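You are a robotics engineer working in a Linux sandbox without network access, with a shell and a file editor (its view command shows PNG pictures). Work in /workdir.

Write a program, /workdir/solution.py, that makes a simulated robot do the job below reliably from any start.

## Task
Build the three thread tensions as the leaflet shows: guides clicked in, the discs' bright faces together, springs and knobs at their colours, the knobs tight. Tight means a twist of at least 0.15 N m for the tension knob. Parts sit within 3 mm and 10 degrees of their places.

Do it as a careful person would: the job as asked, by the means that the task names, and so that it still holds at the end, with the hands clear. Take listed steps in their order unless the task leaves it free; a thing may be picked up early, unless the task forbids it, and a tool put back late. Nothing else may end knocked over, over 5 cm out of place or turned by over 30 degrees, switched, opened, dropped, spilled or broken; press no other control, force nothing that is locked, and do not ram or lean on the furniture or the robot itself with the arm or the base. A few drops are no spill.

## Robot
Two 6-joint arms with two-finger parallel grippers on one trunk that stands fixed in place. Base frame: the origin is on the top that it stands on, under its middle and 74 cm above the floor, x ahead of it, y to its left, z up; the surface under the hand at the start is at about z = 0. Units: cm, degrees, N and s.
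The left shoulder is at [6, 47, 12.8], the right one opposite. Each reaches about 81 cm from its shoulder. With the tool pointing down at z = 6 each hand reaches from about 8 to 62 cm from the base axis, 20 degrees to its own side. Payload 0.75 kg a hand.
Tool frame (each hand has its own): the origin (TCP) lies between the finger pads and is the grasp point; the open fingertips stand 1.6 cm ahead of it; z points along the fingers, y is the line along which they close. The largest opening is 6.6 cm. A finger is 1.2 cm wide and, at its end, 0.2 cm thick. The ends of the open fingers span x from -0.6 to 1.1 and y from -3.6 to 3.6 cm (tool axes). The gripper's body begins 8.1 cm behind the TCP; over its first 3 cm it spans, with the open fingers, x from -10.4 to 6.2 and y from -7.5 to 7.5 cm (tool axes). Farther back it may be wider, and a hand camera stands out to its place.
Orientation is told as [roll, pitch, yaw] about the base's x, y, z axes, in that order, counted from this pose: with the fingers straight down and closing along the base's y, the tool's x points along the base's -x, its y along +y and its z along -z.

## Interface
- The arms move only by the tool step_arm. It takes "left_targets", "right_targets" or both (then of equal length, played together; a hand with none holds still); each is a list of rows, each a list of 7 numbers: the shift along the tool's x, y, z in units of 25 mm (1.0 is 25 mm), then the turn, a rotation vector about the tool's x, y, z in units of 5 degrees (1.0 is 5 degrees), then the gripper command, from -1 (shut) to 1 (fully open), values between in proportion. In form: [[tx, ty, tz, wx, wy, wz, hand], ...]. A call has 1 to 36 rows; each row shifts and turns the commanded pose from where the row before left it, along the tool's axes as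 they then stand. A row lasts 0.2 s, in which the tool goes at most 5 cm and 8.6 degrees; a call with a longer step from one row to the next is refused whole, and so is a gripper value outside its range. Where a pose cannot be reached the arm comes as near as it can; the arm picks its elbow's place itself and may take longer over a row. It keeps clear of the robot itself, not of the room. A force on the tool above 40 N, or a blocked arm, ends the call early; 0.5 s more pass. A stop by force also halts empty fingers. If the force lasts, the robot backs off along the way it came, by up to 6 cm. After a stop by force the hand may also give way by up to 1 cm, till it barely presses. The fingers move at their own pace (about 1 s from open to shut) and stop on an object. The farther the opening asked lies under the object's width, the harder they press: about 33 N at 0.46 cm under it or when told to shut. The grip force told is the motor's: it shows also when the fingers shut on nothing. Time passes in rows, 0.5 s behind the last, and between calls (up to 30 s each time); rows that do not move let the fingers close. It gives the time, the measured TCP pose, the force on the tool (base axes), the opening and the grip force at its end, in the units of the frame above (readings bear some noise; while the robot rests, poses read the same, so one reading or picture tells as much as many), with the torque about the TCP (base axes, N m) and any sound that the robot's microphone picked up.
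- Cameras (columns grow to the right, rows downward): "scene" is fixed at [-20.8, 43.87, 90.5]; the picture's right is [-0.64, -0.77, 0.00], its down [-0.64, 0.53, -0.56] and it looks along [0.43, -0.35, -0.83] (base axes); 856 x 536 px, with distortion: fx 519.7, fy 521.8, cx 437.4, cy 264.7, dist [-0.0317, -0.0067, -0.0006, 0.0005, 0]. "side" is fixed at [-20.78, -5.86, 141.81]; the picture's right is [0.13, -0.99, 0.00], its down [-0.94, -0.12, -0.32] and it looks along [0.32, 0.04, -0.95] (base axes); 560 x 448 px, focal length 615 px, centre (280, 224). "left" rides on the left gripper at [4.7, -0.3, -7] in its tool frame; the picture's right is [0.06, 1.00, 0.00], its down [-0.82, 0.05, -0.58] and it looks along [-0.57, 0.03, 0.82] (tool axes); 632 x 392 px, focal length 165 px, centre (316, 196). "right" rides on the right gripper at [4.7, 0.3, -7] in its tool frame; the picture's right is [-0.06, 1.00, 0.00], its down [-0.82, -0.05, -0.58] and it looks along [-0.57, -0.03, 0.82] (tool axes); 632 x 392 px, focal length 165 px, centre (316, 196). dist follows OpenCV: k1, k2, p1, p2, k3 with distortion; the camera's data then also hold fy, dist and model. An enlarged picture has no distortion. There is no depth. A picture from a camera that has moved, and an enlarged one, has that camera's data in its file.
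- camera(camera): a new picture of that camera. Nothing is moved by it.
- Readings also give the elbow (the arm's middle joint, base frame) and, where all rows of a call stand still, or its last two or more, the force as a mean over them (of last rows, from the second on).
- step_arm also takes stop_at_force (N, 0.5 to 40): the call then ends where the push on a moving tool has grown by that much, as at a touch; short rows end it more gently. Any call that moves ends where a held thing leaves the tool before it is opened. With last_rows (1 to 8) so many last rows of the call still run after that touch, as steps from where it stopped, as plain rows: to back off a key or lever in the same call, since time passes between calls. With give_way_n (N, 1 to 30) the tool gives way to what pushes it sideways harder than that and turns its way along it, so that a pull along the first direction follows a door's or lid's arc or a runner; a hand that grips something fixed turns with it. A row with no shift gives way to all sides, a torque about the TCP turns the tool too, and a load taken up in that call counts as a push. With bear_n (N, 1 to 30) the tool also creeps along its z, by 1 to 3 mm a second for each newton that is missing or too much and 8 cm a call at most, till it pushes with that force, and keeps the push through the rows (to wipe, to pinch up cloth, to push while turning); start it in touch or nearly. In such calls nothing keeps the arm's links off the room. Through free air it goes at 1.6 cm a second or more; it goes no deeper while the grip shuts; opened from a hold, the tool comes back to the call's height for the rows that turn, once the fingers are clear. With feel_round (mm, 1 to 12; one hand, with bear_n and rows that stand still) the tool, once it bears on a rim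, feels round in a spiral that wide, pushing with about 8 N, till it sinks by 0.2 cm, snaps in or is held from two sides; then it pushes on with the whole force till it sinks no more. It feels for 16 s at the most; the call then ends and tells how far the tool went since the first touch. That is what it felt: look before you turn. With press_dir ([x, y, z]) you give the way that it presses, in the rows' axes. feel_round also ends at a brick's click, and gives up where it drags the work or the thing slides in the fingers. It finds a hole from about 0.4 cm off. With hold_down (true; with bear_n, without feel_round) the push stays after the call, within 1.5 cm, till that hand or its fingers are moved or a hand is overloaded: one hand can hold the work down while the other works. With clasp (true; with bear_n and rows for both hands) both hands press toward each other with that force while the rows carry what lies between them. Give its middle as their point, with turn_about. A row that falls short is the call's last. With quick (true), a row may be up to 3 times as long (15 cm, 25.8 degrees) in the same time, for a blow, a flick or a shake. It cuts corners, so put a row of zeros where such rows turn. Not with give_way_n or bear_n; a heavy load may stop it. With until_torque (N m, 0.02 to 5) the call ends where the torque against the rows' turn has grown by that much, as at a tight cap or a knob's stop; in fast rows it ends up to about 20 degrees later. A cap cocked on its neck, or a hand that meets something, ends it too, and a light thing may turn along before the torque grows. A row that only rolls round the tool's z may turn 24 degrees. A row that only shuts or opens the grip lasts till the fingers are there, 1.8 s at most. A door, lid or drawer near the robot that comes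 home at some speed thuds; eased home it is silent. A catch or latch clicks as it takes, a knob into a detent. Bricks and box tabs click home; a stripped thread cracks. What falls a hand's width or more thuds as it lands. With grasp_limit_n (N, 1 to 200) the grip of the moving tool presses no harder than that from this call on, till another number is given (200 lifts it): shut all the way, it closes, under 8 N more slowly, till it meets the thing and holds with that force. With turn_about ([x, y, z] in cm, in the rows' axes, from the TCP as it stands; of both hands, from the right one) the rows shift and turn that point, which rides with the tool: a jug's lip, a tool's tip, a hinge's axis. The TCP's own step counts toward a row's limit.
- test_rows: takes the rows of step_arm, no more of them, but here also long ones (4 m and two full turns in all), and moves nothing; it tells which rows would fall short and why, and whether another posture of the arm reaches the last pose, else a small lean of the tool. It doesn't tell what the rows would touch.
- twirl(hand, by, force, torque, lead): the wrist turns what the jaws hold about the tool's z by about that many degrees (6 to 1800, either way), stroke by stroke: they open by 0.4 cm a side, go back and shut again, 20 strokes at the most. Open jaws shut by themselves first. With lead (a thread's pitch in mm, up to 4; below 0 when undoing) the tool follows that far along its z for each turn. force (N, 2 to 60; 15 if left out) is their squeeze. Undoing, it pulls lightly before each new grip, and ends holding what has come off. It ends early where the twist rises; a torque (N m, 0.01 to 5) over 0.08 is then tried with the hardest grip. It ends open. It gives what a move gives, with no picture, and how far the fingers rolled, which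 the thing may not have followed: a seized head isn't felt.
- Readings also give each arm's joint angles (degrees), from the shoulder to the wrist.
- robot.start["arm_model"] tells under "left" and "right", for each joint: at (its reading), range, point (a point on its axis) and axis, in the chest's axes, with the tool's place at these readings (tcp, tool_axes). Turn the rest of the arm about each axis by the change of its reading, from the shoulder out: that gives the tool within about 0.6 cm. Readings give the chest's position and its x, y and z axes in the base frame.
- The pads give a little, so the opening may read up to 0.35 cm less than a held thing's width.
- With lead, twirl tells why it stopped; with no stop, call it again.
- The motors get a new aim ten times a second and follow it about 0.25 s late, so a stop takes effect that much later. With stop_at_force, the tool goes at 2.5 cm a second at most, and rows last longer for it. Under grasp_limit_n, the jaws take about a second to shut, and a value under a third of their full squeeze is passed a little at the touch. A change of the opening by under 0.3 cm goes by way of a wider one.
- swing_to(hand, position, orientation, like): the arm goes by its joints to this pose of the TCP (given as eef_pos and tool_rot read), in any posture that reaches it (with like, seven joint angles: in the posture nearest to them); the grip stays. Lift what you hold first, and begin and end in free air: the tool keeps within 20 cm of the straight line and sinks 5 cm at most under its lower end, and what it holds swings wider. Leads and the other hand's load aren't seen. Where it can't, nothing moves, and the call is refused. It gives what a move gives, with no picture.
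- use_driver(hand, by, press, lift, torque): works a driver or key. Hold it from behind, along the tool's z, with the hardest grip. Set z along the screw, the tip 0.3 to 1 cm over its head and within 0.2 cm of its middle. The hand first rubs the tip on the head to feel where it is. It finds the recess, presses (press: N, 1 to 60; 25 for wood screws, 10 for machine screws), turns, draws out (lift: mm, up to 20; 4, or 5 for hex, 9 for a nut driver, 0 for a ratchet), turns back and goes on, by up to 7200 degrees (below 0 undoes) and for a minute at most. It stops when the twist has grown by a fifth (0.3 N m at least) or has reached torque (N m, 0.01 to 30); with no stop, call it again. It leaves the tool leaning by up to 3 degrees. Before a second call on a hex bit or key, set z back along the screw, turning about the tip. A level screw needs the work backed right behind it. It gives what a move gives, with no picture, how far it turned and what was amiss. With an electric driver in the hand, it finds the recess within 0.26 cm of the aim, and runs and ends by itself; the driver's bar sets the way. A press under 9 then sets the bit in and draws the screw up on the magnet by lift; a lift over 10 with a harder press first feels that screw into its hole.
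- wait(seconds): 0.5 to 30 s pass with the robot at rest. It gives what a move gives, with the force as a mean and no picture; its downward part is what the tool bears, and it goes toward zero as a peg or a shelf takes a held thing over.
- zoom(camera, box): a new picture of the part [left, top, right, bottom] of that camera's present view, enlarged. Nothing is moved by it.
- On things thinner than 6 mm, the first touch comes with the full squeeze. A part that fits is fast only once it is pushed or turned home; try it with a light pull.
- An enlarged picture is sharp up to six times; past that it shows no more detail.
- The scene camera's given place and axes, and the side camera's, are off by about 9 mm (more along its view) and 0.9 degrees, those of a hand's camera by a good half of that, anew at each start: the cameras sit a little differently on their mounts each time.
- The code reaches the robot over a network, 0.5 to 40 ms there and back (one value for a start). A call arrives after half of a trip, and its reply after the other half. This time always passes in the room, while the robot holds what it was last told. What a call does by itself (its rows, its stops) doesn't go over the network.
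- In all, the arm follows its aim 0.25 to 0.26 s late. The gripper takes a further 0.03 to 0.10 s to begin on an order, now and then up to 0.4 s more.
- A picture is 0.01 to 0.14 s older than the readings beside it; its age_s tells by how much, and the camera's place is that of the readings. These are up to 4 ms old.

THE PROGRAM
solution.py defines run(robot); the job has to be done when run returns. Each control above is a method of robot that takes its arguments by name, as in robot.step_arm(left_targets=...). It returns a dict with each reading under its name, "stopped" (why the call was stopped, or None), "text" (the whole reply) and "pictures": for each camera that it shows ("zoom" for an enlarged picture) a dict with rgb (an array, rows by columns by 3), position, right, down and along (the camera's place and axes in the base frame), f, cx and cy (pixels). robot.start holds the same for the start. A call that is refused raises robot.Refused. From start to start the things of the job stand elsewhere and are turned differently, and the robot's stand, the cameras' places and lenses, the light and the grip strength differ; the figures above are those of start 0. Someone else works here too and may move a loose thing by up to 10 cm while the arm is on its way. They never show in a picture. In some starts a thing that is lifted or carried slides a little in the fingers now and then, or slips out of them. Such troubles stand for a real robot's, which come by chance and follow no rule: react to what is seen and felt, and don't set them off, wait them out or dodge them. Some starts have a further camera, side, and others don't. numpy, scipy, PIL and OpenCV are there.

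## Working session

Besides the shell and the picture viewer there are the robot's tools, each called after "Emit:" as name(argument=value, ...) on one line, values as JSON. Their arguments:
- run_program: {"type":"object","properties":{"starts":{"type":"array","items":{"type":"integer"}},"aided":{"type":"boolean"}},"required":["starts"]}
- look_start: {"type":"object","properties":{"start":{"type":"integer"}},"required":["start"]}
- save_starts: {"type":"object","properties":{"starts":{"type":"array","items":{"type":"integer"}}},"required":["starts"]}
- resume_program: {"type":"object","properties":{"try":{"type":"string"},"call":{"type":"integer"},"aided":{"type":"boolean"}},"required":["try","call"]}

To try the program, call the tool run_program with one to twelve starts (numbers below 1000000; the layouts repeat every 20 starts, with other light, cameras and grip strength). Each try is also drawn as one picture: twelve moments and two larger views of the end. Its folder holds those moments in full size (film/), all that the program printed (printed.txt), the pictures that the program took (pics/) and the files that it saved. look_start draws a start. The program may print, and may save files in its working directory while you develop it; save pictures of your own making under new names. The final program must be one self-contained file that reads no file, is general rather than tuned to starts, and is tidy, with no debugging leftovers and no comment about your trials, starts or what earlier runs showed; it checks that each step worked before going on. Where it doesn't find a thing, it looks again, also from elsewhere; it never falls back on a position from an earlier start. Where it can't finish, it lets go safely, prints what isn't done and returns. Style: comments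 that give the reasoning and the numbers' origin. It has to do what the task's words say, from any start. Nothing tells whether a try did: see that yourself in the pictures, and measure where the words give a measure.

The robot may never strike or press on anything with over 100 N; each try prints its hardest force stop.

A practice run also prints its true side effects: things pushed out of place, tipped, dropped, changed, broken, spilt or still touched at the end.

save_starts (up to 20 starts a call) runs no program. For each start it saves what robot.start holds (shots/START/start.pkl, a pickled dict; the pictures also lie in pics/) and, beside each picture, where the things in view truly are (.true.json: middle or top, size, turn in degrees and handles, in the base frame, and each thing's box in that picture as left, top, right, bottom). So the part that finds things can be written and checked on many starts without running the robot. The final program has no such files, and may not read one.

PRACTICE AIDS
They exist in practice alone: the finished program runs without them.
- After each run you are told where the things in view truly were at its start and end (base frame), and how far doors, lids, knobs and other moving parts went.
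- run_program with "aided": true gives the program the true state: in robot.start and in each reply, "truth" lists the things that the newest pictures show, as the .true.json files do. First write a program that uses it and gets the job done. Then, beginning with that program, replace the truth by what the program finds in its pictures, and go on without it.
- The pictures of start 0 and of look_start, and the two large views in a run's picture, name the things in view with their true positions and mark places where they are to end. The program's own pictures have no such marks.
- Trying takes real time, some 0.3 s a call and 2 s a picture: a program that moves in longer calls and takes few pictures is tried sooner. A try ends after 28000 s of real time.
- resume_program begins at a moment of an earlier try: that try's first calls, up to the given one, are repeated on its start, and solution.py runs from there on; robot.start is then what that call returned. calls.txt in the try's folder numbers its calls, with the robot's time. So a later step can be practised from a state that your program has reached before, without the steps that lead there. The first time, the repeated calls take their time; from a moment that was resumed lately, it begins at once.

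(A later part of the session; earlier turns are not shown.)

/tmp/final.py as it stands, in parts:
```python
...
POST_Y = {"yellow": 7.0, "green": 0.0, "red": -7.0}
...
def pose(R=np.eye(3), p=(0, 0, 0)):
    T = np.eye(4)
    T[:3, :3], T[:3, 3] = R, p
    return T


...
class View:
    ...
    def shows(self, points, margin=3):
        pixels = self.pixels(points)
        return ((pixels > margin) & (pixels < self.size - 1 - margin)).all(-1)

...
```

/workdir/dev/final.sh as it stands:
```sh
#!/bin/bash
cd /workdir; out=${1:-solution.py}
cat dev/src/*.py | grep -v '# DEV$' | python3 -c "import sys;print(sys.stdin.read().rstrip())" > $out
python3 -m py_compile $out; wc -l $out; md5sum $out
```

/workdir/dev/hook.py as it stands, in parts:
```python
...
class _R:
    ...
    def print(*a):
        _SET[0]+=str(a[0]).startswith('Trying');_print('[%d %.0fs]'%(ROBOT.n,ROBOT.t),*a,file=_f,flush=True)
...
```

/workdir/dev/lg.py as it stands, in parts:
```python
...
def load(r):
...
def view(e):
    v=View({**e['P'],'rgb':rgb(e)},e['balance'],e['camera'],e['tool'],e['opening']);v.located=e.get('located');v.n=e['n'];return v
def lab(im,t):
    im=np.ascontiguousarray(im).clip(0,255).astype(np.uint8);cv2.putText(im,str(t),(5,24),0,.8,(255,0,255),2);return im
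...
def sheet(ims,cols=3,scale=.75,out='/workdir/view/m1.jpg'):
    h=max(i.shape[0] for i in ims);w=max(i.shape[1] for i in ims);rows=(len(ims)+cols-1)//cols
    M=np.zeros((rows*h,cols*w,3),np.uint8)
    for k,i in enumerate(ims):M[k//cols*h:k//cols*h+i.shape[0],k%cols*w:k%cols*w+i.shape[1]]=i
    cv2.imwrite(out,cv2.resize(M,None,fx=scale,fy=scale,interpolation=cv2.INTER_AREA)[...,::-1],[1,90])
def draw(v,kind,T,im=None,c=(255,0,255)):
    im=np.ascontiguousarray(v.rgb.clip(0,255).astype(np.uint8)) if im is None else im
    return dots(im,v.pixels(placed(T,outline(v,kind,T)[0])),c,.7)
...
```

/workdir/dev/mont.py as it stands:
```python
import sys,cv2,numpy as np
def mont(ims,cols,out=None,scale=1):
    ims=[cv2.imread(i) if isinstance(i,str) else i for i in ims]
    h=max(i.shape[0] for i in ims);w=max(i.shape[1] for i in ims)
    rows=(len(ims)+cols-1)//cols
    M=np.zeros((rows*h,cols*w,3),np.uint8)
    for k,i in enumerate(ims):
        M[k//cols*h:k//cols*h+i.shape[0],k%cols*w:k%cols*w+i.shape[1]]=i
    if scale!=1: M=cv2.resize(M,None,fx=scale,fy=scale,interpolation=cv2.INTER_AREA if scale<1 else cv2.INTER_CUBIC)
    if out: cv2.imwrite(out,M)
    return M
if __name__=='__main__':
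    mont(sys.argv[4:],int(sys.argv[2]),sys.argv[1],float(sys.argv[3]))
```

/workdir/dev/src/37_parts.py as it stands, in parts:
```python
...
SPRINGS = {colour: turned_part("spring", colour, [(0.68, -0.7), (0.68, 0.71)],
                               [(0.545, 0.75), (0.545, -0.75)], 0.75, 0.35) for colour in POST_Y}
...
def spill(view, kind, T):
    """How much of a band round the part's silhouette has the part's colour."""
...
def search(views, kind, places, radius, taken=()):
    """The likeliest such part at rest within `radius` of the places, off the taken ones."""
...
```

```bash
cd /workdir && cat dev/lg.py dev/hook.py dev/build.sh dev/t_surv.py; ls runs/023_start119 | head; ls runs/023_start119 | wc -l; grep -n "Trying\|Giving" runs/023_start119/log.txt
```

```text
import glob,pickle,sys,os
sys.path.insert(0,'/workdir/dev')
exec(''.join(open(f).read() for f in sorted(glob.glob('/workdir/dev/src/*.py'))))
from mont import mont
np.set_printoptions(precision=2,suppress=True,linewidth=200)
U=np.array([1,1,1,DEG,DEG,DEG])
def rundir(r): return sorted(glob.glob('/workdir/runs/%s*'%r),key=len)[0]
def load(r):
    L={}
    for f in sorted(glob.glob(rundir(r)+'/log*.pkl')):
        for e in pickle.load(open(f,'rb')):L[e['n']]=e
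    for side in('left','right'):
        E=[e for e in L.values() if e['name']=='camera' and e.get('side')==side]
        b=white_balance({'rgb':rgb(E[0])}) if E else np.ones(3)
        for e in L.values():
            if e.get('side')==side:e['balance']=b
    return L
def rgb(e):return cv2.imdecode(np.frombuffer(e['P']['rgb'],np.uint8),1)[...,::-1].copy()
def view(e):
    v=View({**e['P'],'rgb':rgb(e)},e['balance'],e['camera'],e['tool'],e['opening']);v.located=e.get('located');v.n=e['n'];return v
def lab(im,t):
    im=np.ascontiguousarray(im).clip(0,255).astype(np.uint8);cv2.putText(im,str(t),(5,24),0,.8,(255,0,255),2);return im
def dots(im,px,c=(255,0,255),r=1):
    for p in np.reshape(px,(-1,2)):
        if np.isfinite(p).all() and abs(p).max()<5000:cv2.circle(im,(int(round(p[0]*16)),int(round(p[1]*16))),int(r*16),c,-1,cv2.LINE_AA,4)
    return im
def sheet(ims,cols=3,scale=.75,out='/workdir/view/m1.jpg'):
    h=max(i.shape[0] for i in ims);w=max(i.shape[1] for i in ims);rows=(len(ims)+cols-1)//cols
    M=np.zeros((rows*h,cols*w,3),np.uint8)
    for k,i in enumerate(ims):M[k//cols*h:k//cols*h+i.shape[0],k%cols*w:k%cols*w+i.shape[1]]=i
    cv2.imwrite(out,cv2.resize(M,None,fx=scale,fy=scale,interpolation=cv2.INTER_AREA)[...,::-1],[1,90])
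def draw(v,kind,T,im=None,c=(255,0,255)):
    im=np.ascontiguousarray(v.rgb.clip(0,255).astype(np.uint8)) if im is None else im
    return dots(im,v.pixels(placed(T,outline(v,kind,T)[0])),c,.7)
def crop(im,p,h,s=1):
    return cv2.resize(cv2.getRectSubPix(im,(2*h,2*h),tuple(float(round(x))+.5 for x in p)),None,fx=s,fy=s,interpolation=cv2.INTER_CUBIC)
def pics(L,args):
    N=[n for n in L if 'P' in L[n]];out=[]
    for a in args:
        a=str(a)
        if '-' in a:lo,hi=map(int,a.split('-'));out+=[n for n in N if lo<=n<=hi]
        else:out.append(min(N,key=lambda n:abs(n-int(a))))
    return out
if __name__=='__main__':
    L=load(sys.argv[1]);sheet([lab(rgb(L[n]),n) for n in pics(L,sys.argv[4:])],int(sys.argv[2]),float(sys.argv[3]))

import re
def lines(r,pat):
    out=[]
    for l in open(rundir(r)+'/log.txt'):
        m=re.match(r'\[(\d+) (\d+)s\] (.*)',l)
        if m and re.search(pat,m[3]):out.append((int(m[1]),m[3]))
    return out
def nums(s):return np.array([float(x) for x in re.findall(r'-?\d+\.\d*(?:e-?\d+)?',s)])


# ---- development logging (not part of the final program)
import pickle as _pk, time as _tm, traceback as _tb
np.set_printoptions(precision=2,suppress=True,linewidth=200)
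_LOG=[];_SET=[0];DEV_T=globals().get('DEV_T',2200);DEV_SETBACKS=globals().get('DEV_SETBACKS',10)
U=np.array([1,1,1,DEG,DEG,DEG])
def _wrap(cls,name,after):
    old=getattr(cls,name)
    def new(self,*a,**k):
        pre=self.q.copy();r=old(self,*a,**k);after(self,r,pre,a,k);return r
    setattr(cls,name,new)
class _R:
    def __init__(s,r):s._r=r;s.start=r.start;s.Refused=r.Refused;s.n=0;s.t=0
    def __getattr__(s,name):
        f=getattr(s._r,name)
        def g(**k):
            if s.t>DEV_T or _SET[0]>DEV_SETBACKS:raise RuntimeError('dev cap')
            s.n+=1;r=f(**k);s.t=r.get('t',s.t)
            e=dict(kind='call',n=s.n,name=name,k=k,r={a:b for a,b in r.items() if a!='pictures'})
            for P in r.get('pictures',{}).values():
                e['P']={**P,'rgb':cv2.imencode('.jpg',np.ascontiguousarray(P['rgb'][...,::-1]),[1,97,cv2.IMWRITE_JPEG_SAMPLING_FACTOR,cv2.IMWRITE_JPEG_SAMPLING_FACTOR_444])[1].tobytes()}
            _LOG.append(e);s.last=e;return r
        return g
def _seen(self,v,pre,a,k):
    self.robot.last.update(camera=v.camera,tool=v.tool,opening=v.opening,side=self.side,q=self.q,located=getattr(v,'located',None),base=self.calibration.base);v.entry=self.robot.last
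_wrap(Arm,'snap',_seen);_wrap(Arm,'look',_seen)
_wrap(Arm,'follow',lambda s,r,pre,a,k:s.robot.last.update(side=s.side,q0=pre,goal=a[0][-1],q=s.q,tool=s.tool,want=s.calibration.forward(a[0][-1])[0],learn=(a[1] if len(a)>1 else k.get('learn',True)),fx=s.friction.x.copy()))
_run=run
_print=print
def run(robot):
    global ROBOT,print
    ROBOT=_R(robot);t0=_tm.time()
    _f=open('log.txt','w')
    def print(*a):
        _SET[0]+=str(a[0]).startswith('Trying');_print('[%d %.0fs]'%(ROBOT.n,ROBOT.t),*a,file=_f,flush=True)
    try:_run(ROBOT)
    except Exception:print(_tb.format_exc());_print(_tb.format_exc()[-700:])
    finally:
        for i in range(0,len(_LOG),500):_pk.dump(_LOG[i:i+500],open('log%02d.pkl'%(i//500),'wb'))
        _pk.dump(robot.start,open('start.pkl','wb'));print('real time %.0f cpu %.0f'%(_tm.time()-t0,_tm.process_time()))
#!/bin/bash
# usage: build.sh [probe.py]
cd /workdir
cat dev/src/*.py ${1:+dev/$1} dev/hook.py > solution.py
python3 -m pyflakes solution.py 2>/dev/null | grep -v redefinition; python3 -m py_compile solution.py
from lg import *
from multiprocessing import Pool
import time
def f(r):
    L=load(r);out=['== '+r]
    plans=lines(r,'^plan bright guide');true=[(n,nums(l)[:3]) for n,l in plans]
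    last=max([n for n,_ in plans]+[0]) if len(plans)>2 else 210
    for n,e in L.items():
        if n<=last and e['name']=='zoom' and abs(e['P']['f']/165-2.5)<.2:
            v=view(e);b=Bench();b.robot=robot_pillars(e['base']);t=time.process_time()
            P=parts_in(v,[*b.robot,*b.fixtures])
            row='%d (%.0fs) n=%d '%(n,time.process_time()-t,len(P))
            for p in P:
                if p.kind is GUIDE and v.shows(p.place,20) and p.place[0]<LEAFLET_X:
                    ok=any(apart(p.place,q)<1.3 for m,q in true)
                    row+=' %s%.2f'%('T' if ok else 'F',p.likeness)+('' if ok else '(%.1f %.1f %s%s)'%(*p.place[:2],'u' if p.upright else 'l','P'*int(p.on_plate)))
                elif p.kind is not GUIDE and p.kind.name!='knob' and not p.at_home and v.shows(p.place,20):row+=' [%s %s %.2f]'%(p.kind,p.place.round(1),p.likeness)
            for m,q in true:
                if m>n and v.shows(q,30) and not v.behind_fingers(q,.6) and apart(q,[p.place for p in P if p.kind is GUIDE])>1.3:row+=' MISS(%.1f %.1f)'%tuple(q[:2])
            out.append(row)
    return '\n'.join(out)
cv2.setNumThreads(1)
for o in Pool(6).map(f,sys.argv[1:]):print(o)
calls.txt
film
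film.png
log.txt
log00.pkl
log01.pkl
pics
printed.txt
solution.py
start.pkl
10
139:[407 735s] Trying again: the green spring is not seen at its place.
142:[500 1101s] Trying again: no green spring is to be seen on the table.
145:[601 1522s] Trying again: no green spring is to be seen on the table.
148:[708 1963s] Trying again: no green spring is to be seen on the table.
```

```bash
cd /workdir && sed -n 125,150p runs/023_start119/log.txt | cut -c1-200; python3 dev/lg.py 023_start119 3 0.7 400-425
```

```text
[377 687s] hover green spring [-0.03 -0.04 -0.   -0.26  0.04 -0.26] 0.8378072689805427
[379 691s] at grip [ 0.02  0.05  0.02 -0.05 -0.13  0.13]
[380 692s] gripped 1.32 1.36 [ 0.01  0.04  0.02 -0.05 -0.14  0.13]
[384 701s] hold [ 0.26 -0.    1.17] [-0.   -0.01  0.02  0.05 -0.59  0.01] 0.740799856377029
[384 701s] slid [ -0.36  -0.     0.12   0.19 -31.8    0.07] 0.8554494429364075
[387 704s] hold [-0.1  -0.    1.29] [-0.03  0.01  0.01  0.06 -0.07  0.14] 0.7759820698843303
[387 704s] slid [ 0.31 -0.02 -0.02  0.2  30.74  0.05] 0.8027833515978212
[395 714s] enter -0.04719852771965094 [-0.    0.08 -0.05  0.43  0.03 -0.1 ]
[396 716s] enter -0.2737501028956828 [-0.19  0.08 -0.28  0.45  0.25  0.25]
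[397 719s] enter -0.5850522924986681 [-0.47 -0.01 -0.59 -0.03  0.27  0.52]
[398 721s] lowered 0.5815451313451874 [-0.78  0.22  0.58  0.26  0.46  0.6 ]
[399 722s] lowered 0.24874036661835408 [-0.82  0.03  0.25 -0.06  0.4   0.76]
[404 730s] built? green spring [0. 0. 0. 0. 0. 0. 0. 0. 0. 0. 0. 0.]
[407 735s] built? green spring [0. 0. 0. 0. 0. 0. 0. 0. 0. 0. 0. 0.]
[407 735s] Trying again: the green spring is not seen at its place.
[412 739s] built? green spring [0. 0. 0. 0. 0. 0. 0. 0. 0. 0. 0. 0.]
[415 746s] built? green spring [0. 0. 0. 0. 0. 0. 0. 0. 0. 0. 0. 0.]
[500 1101s] Trying again: no green spring is to be seen on the table.
[507 1125s] built? green spring [0. 0. 0. 0. 0. 0. 0. 0. 0. 0. 0. 0.]
[510 1130s] built? green spring [ 0.    0.    0.    0.   -0.1  -0.02  0.    0.    0.    0.    0.    0.  ]
[601 1522s] Trying again: no green spring is to be seen on the table.
[608 1544s] built? green spring [0. 0. 0. 0. 0. 0. 0. 0. 0. 0. 0. 0.]
[611 1553s] built? green spring [0. 0. 0. 0. 0. 0. 0. 0. 0. 0. 0. 0.]
[708 1963s] Trying again: no green spring is to be seen on the table.
[715 1986s] built? green spring [0. 0. 0. 0. 0. 0. 0. 0. 0. 0. 0. 0.]
[718 1994s] built? green spring [0. 0. 0. 0. 0. 0. 0. 0. 0. 0. 0. 0.]
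```

View /workdir/view/m1.jpg

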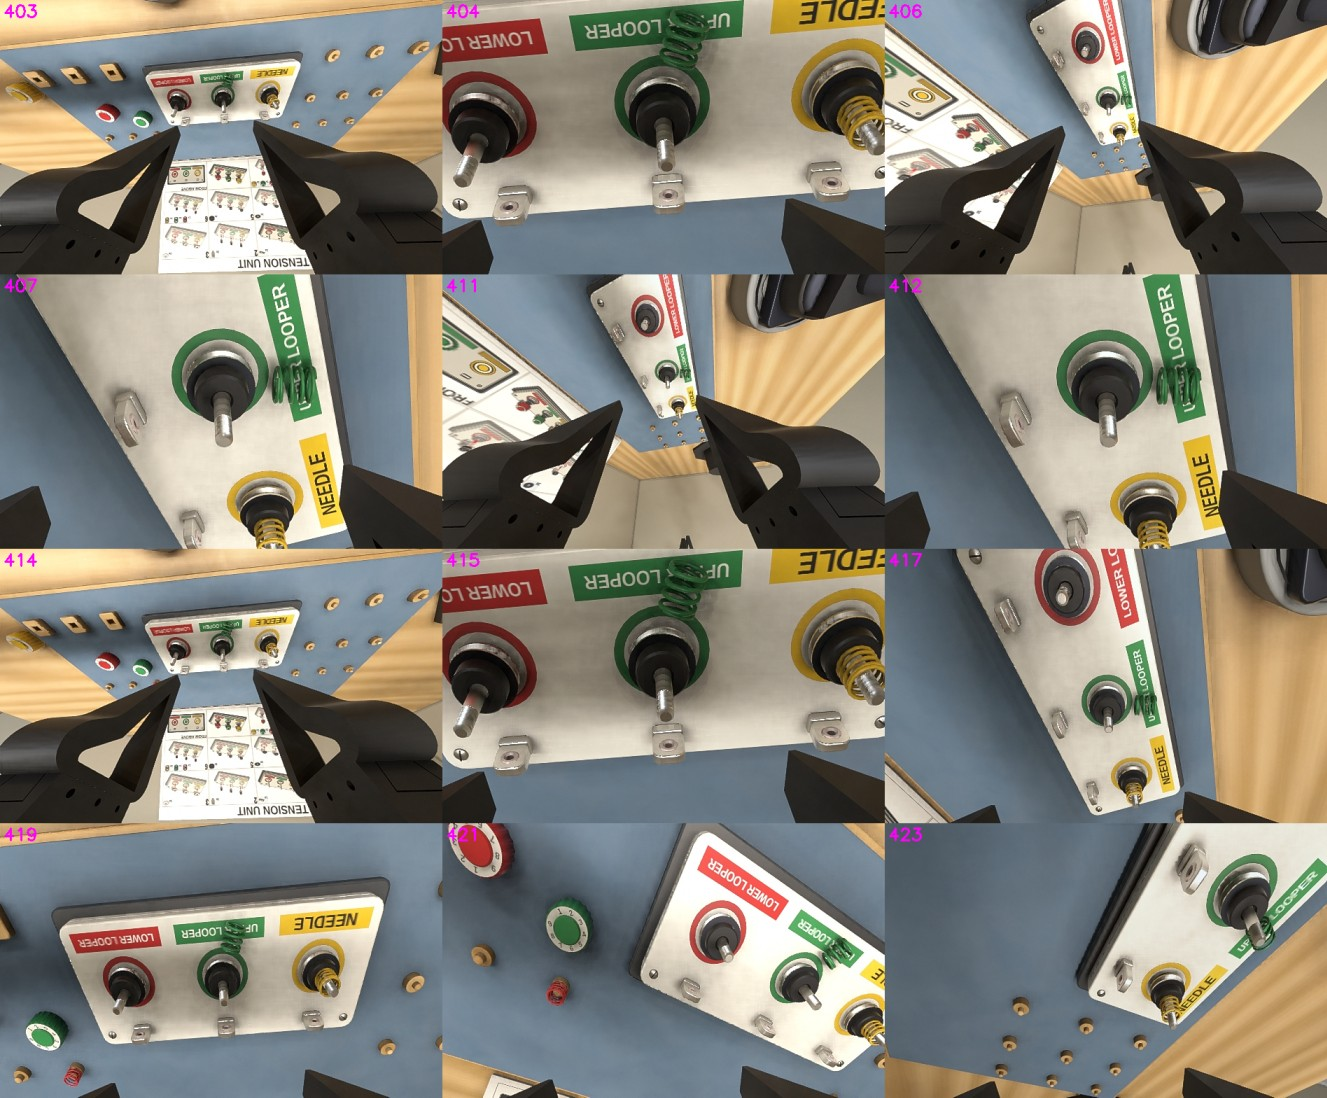

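```bash
cd /workdir && cat > dev/t_label.py <<'EOF'
from lg import *
import time
L=load('023_start119')
ims=[]
for n in (404,407,415,417,419,421):
    v=view(L[n]);im=None
    for col,y in POST_Y.items():
        places=[(-2.9,y+d,0) for d in (-2,-1,0,1,2)]
        if not v.shows(np.array([-2.9,y,4])):continue
        t=time.time();p=search([v],SPRINGS[col],places,1.2)
        print(n,col,p.place,p.pose[:3,2],round(p.likeness,2),p.credible,'spill %.2f'%spill(v,p.kind,p.pose),'%.1fs'%(time.time()-t))
        im=draw(v,p.kind,p.pose,im)
    ims.append(lab(im,n))
for a,b in ((404,407),(417,419)):
    p=search([view(L[a]),view(L[b])],SPRINGS['green'],[(-2.9,d,0) for d in (-2,-1,0,1,2)],1.2);print(a,b,p.place,p.pose[:3,2],p.likeness)
sheet(ims,3,.8)
EOF
cd dev && python3 t_label.py
```

```text
404 yellow [-3.31  4.46  4.65] [-0.01  1.    0.  ] 0.59 True spill 0.25 0.2s
404 green [-2.7   0.82  4.65] [-0.97  0.23 -0.  ] 0.45 True spill 0.52 0.1s
404 red [-3.02 -4.67  4.65] [ 0.01 -1.    0.  ] 0.4 False spill 0.13 0.1s
407 yellow [-3.11  4.36  4.65] [-0.98 -0.2   0.  ] 0.46 True spill 0.22 0.2s
407 green [-3.1   1.68  4.65] [-0.99  0.16 -0.  ] 0.47 True spill 0.20 0.1s
415 yellow [-3.31  4.43  4.65] [ 0. -1. -0.] 0.48 True spill 0.26 0.2s
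415 green [-3.32 -2.02  4.65] [ 0.15 -0.99 -0.  ] 0.39 False spill 0.18 0.1s
415 red [-3.38 -4.64  4.65] [0.35 0.94 0.  ] 0.21 False spill 0.26 0.1s
417 yellow [-2.87  8.16  4.72] [ 0. -0.  1.] 0.6 True spill 0.20 0.1s
417 green [-2.83  1.66  4.72] [-0. -0.  1.] 0.43 False spill 0.32 0.1s
417 red [-3.12 -4.8   4.65] [-0.99  0.13 -0.  ] 0.55 True spill 0.16 0.1s
419 yellow [-3.4   8.92  4.65] [1.   0.02 0.  ] 0.56 True spill 0.19 0.2s
419 green [-3.09 -2.06  4.65] [-0.2   0.98 -0.  ] 0.37 False spill 0.14 0.1s
419 red [-3.35 -4.57  4.65] [-1.   -0.01 -0.  ] 0.41 False spill 0.12 0.1s
421 green [-2.95  1.28  4.72] [-0.  0.  1.] 0.4 False spill 0.25 0.2s
421 red [-2.95 -5.19  4.72] [-0. -0.  1.] 0.41 False spill 0.15 0.1s
404 407 [-2.66  0.82  4.66] [ 0.98 -0.21  0.  ] 0.39239657856029175
417 419 [-2.54  0.79  4.65] [ 0.98 -0.19  0.  ] 0.33885162187585294
```

View /workdir/view/m1.jpg

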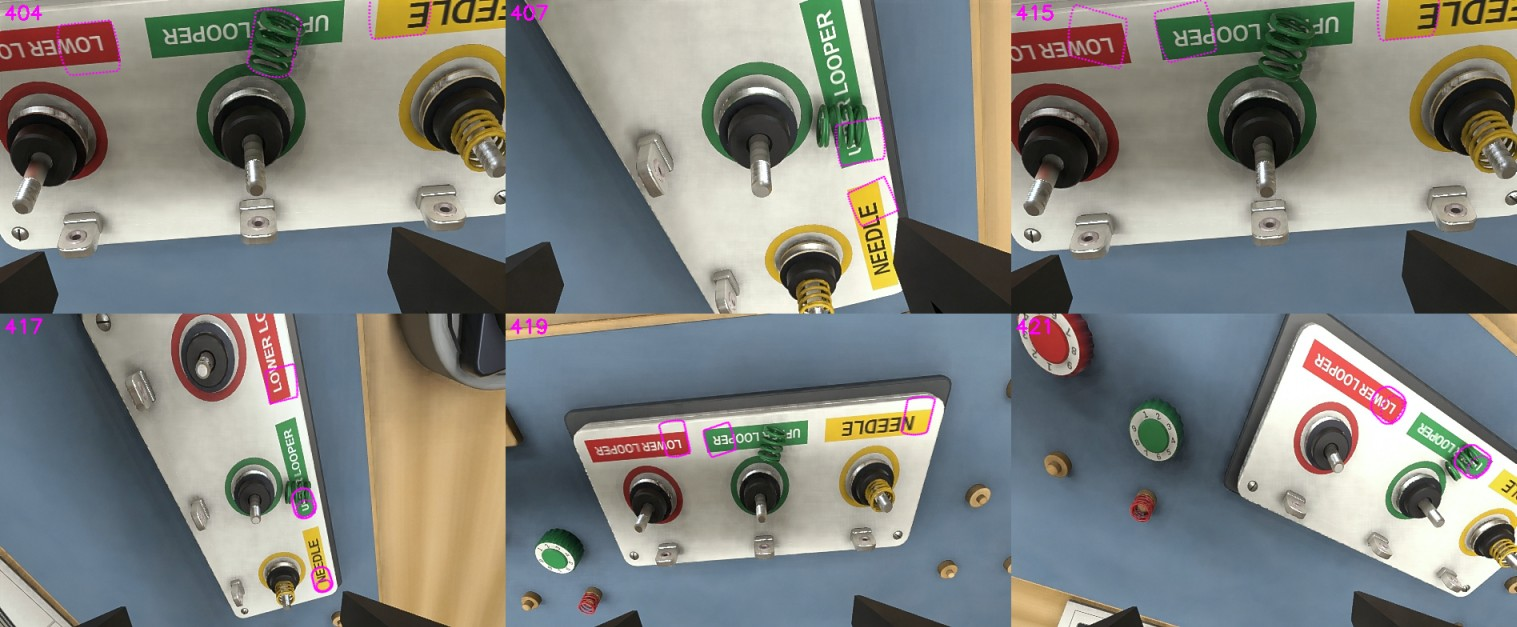

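```bash
cd /workdir && cp -r dev/src dev/src_024 && bash dev/final.sh && awk 'length>100' solution.py | wc -l && python3 -m pyflakes solution.py; grep -n "print(\|DEV\|open(\|truth" solution.py
```

```text
2010 solution.py
43b74077ee1232f6125bedf85c0ca3f9  solution.py
0
1988:                print(f"Trying again: {setback}.")
2001:        print(f"Giving up: {trouble}.")
2008:        print(f"Not done: the {kind} of the {post} tension.")
2010:        print("The three tensions are built.")
python3.13: No module named pyflakes
```

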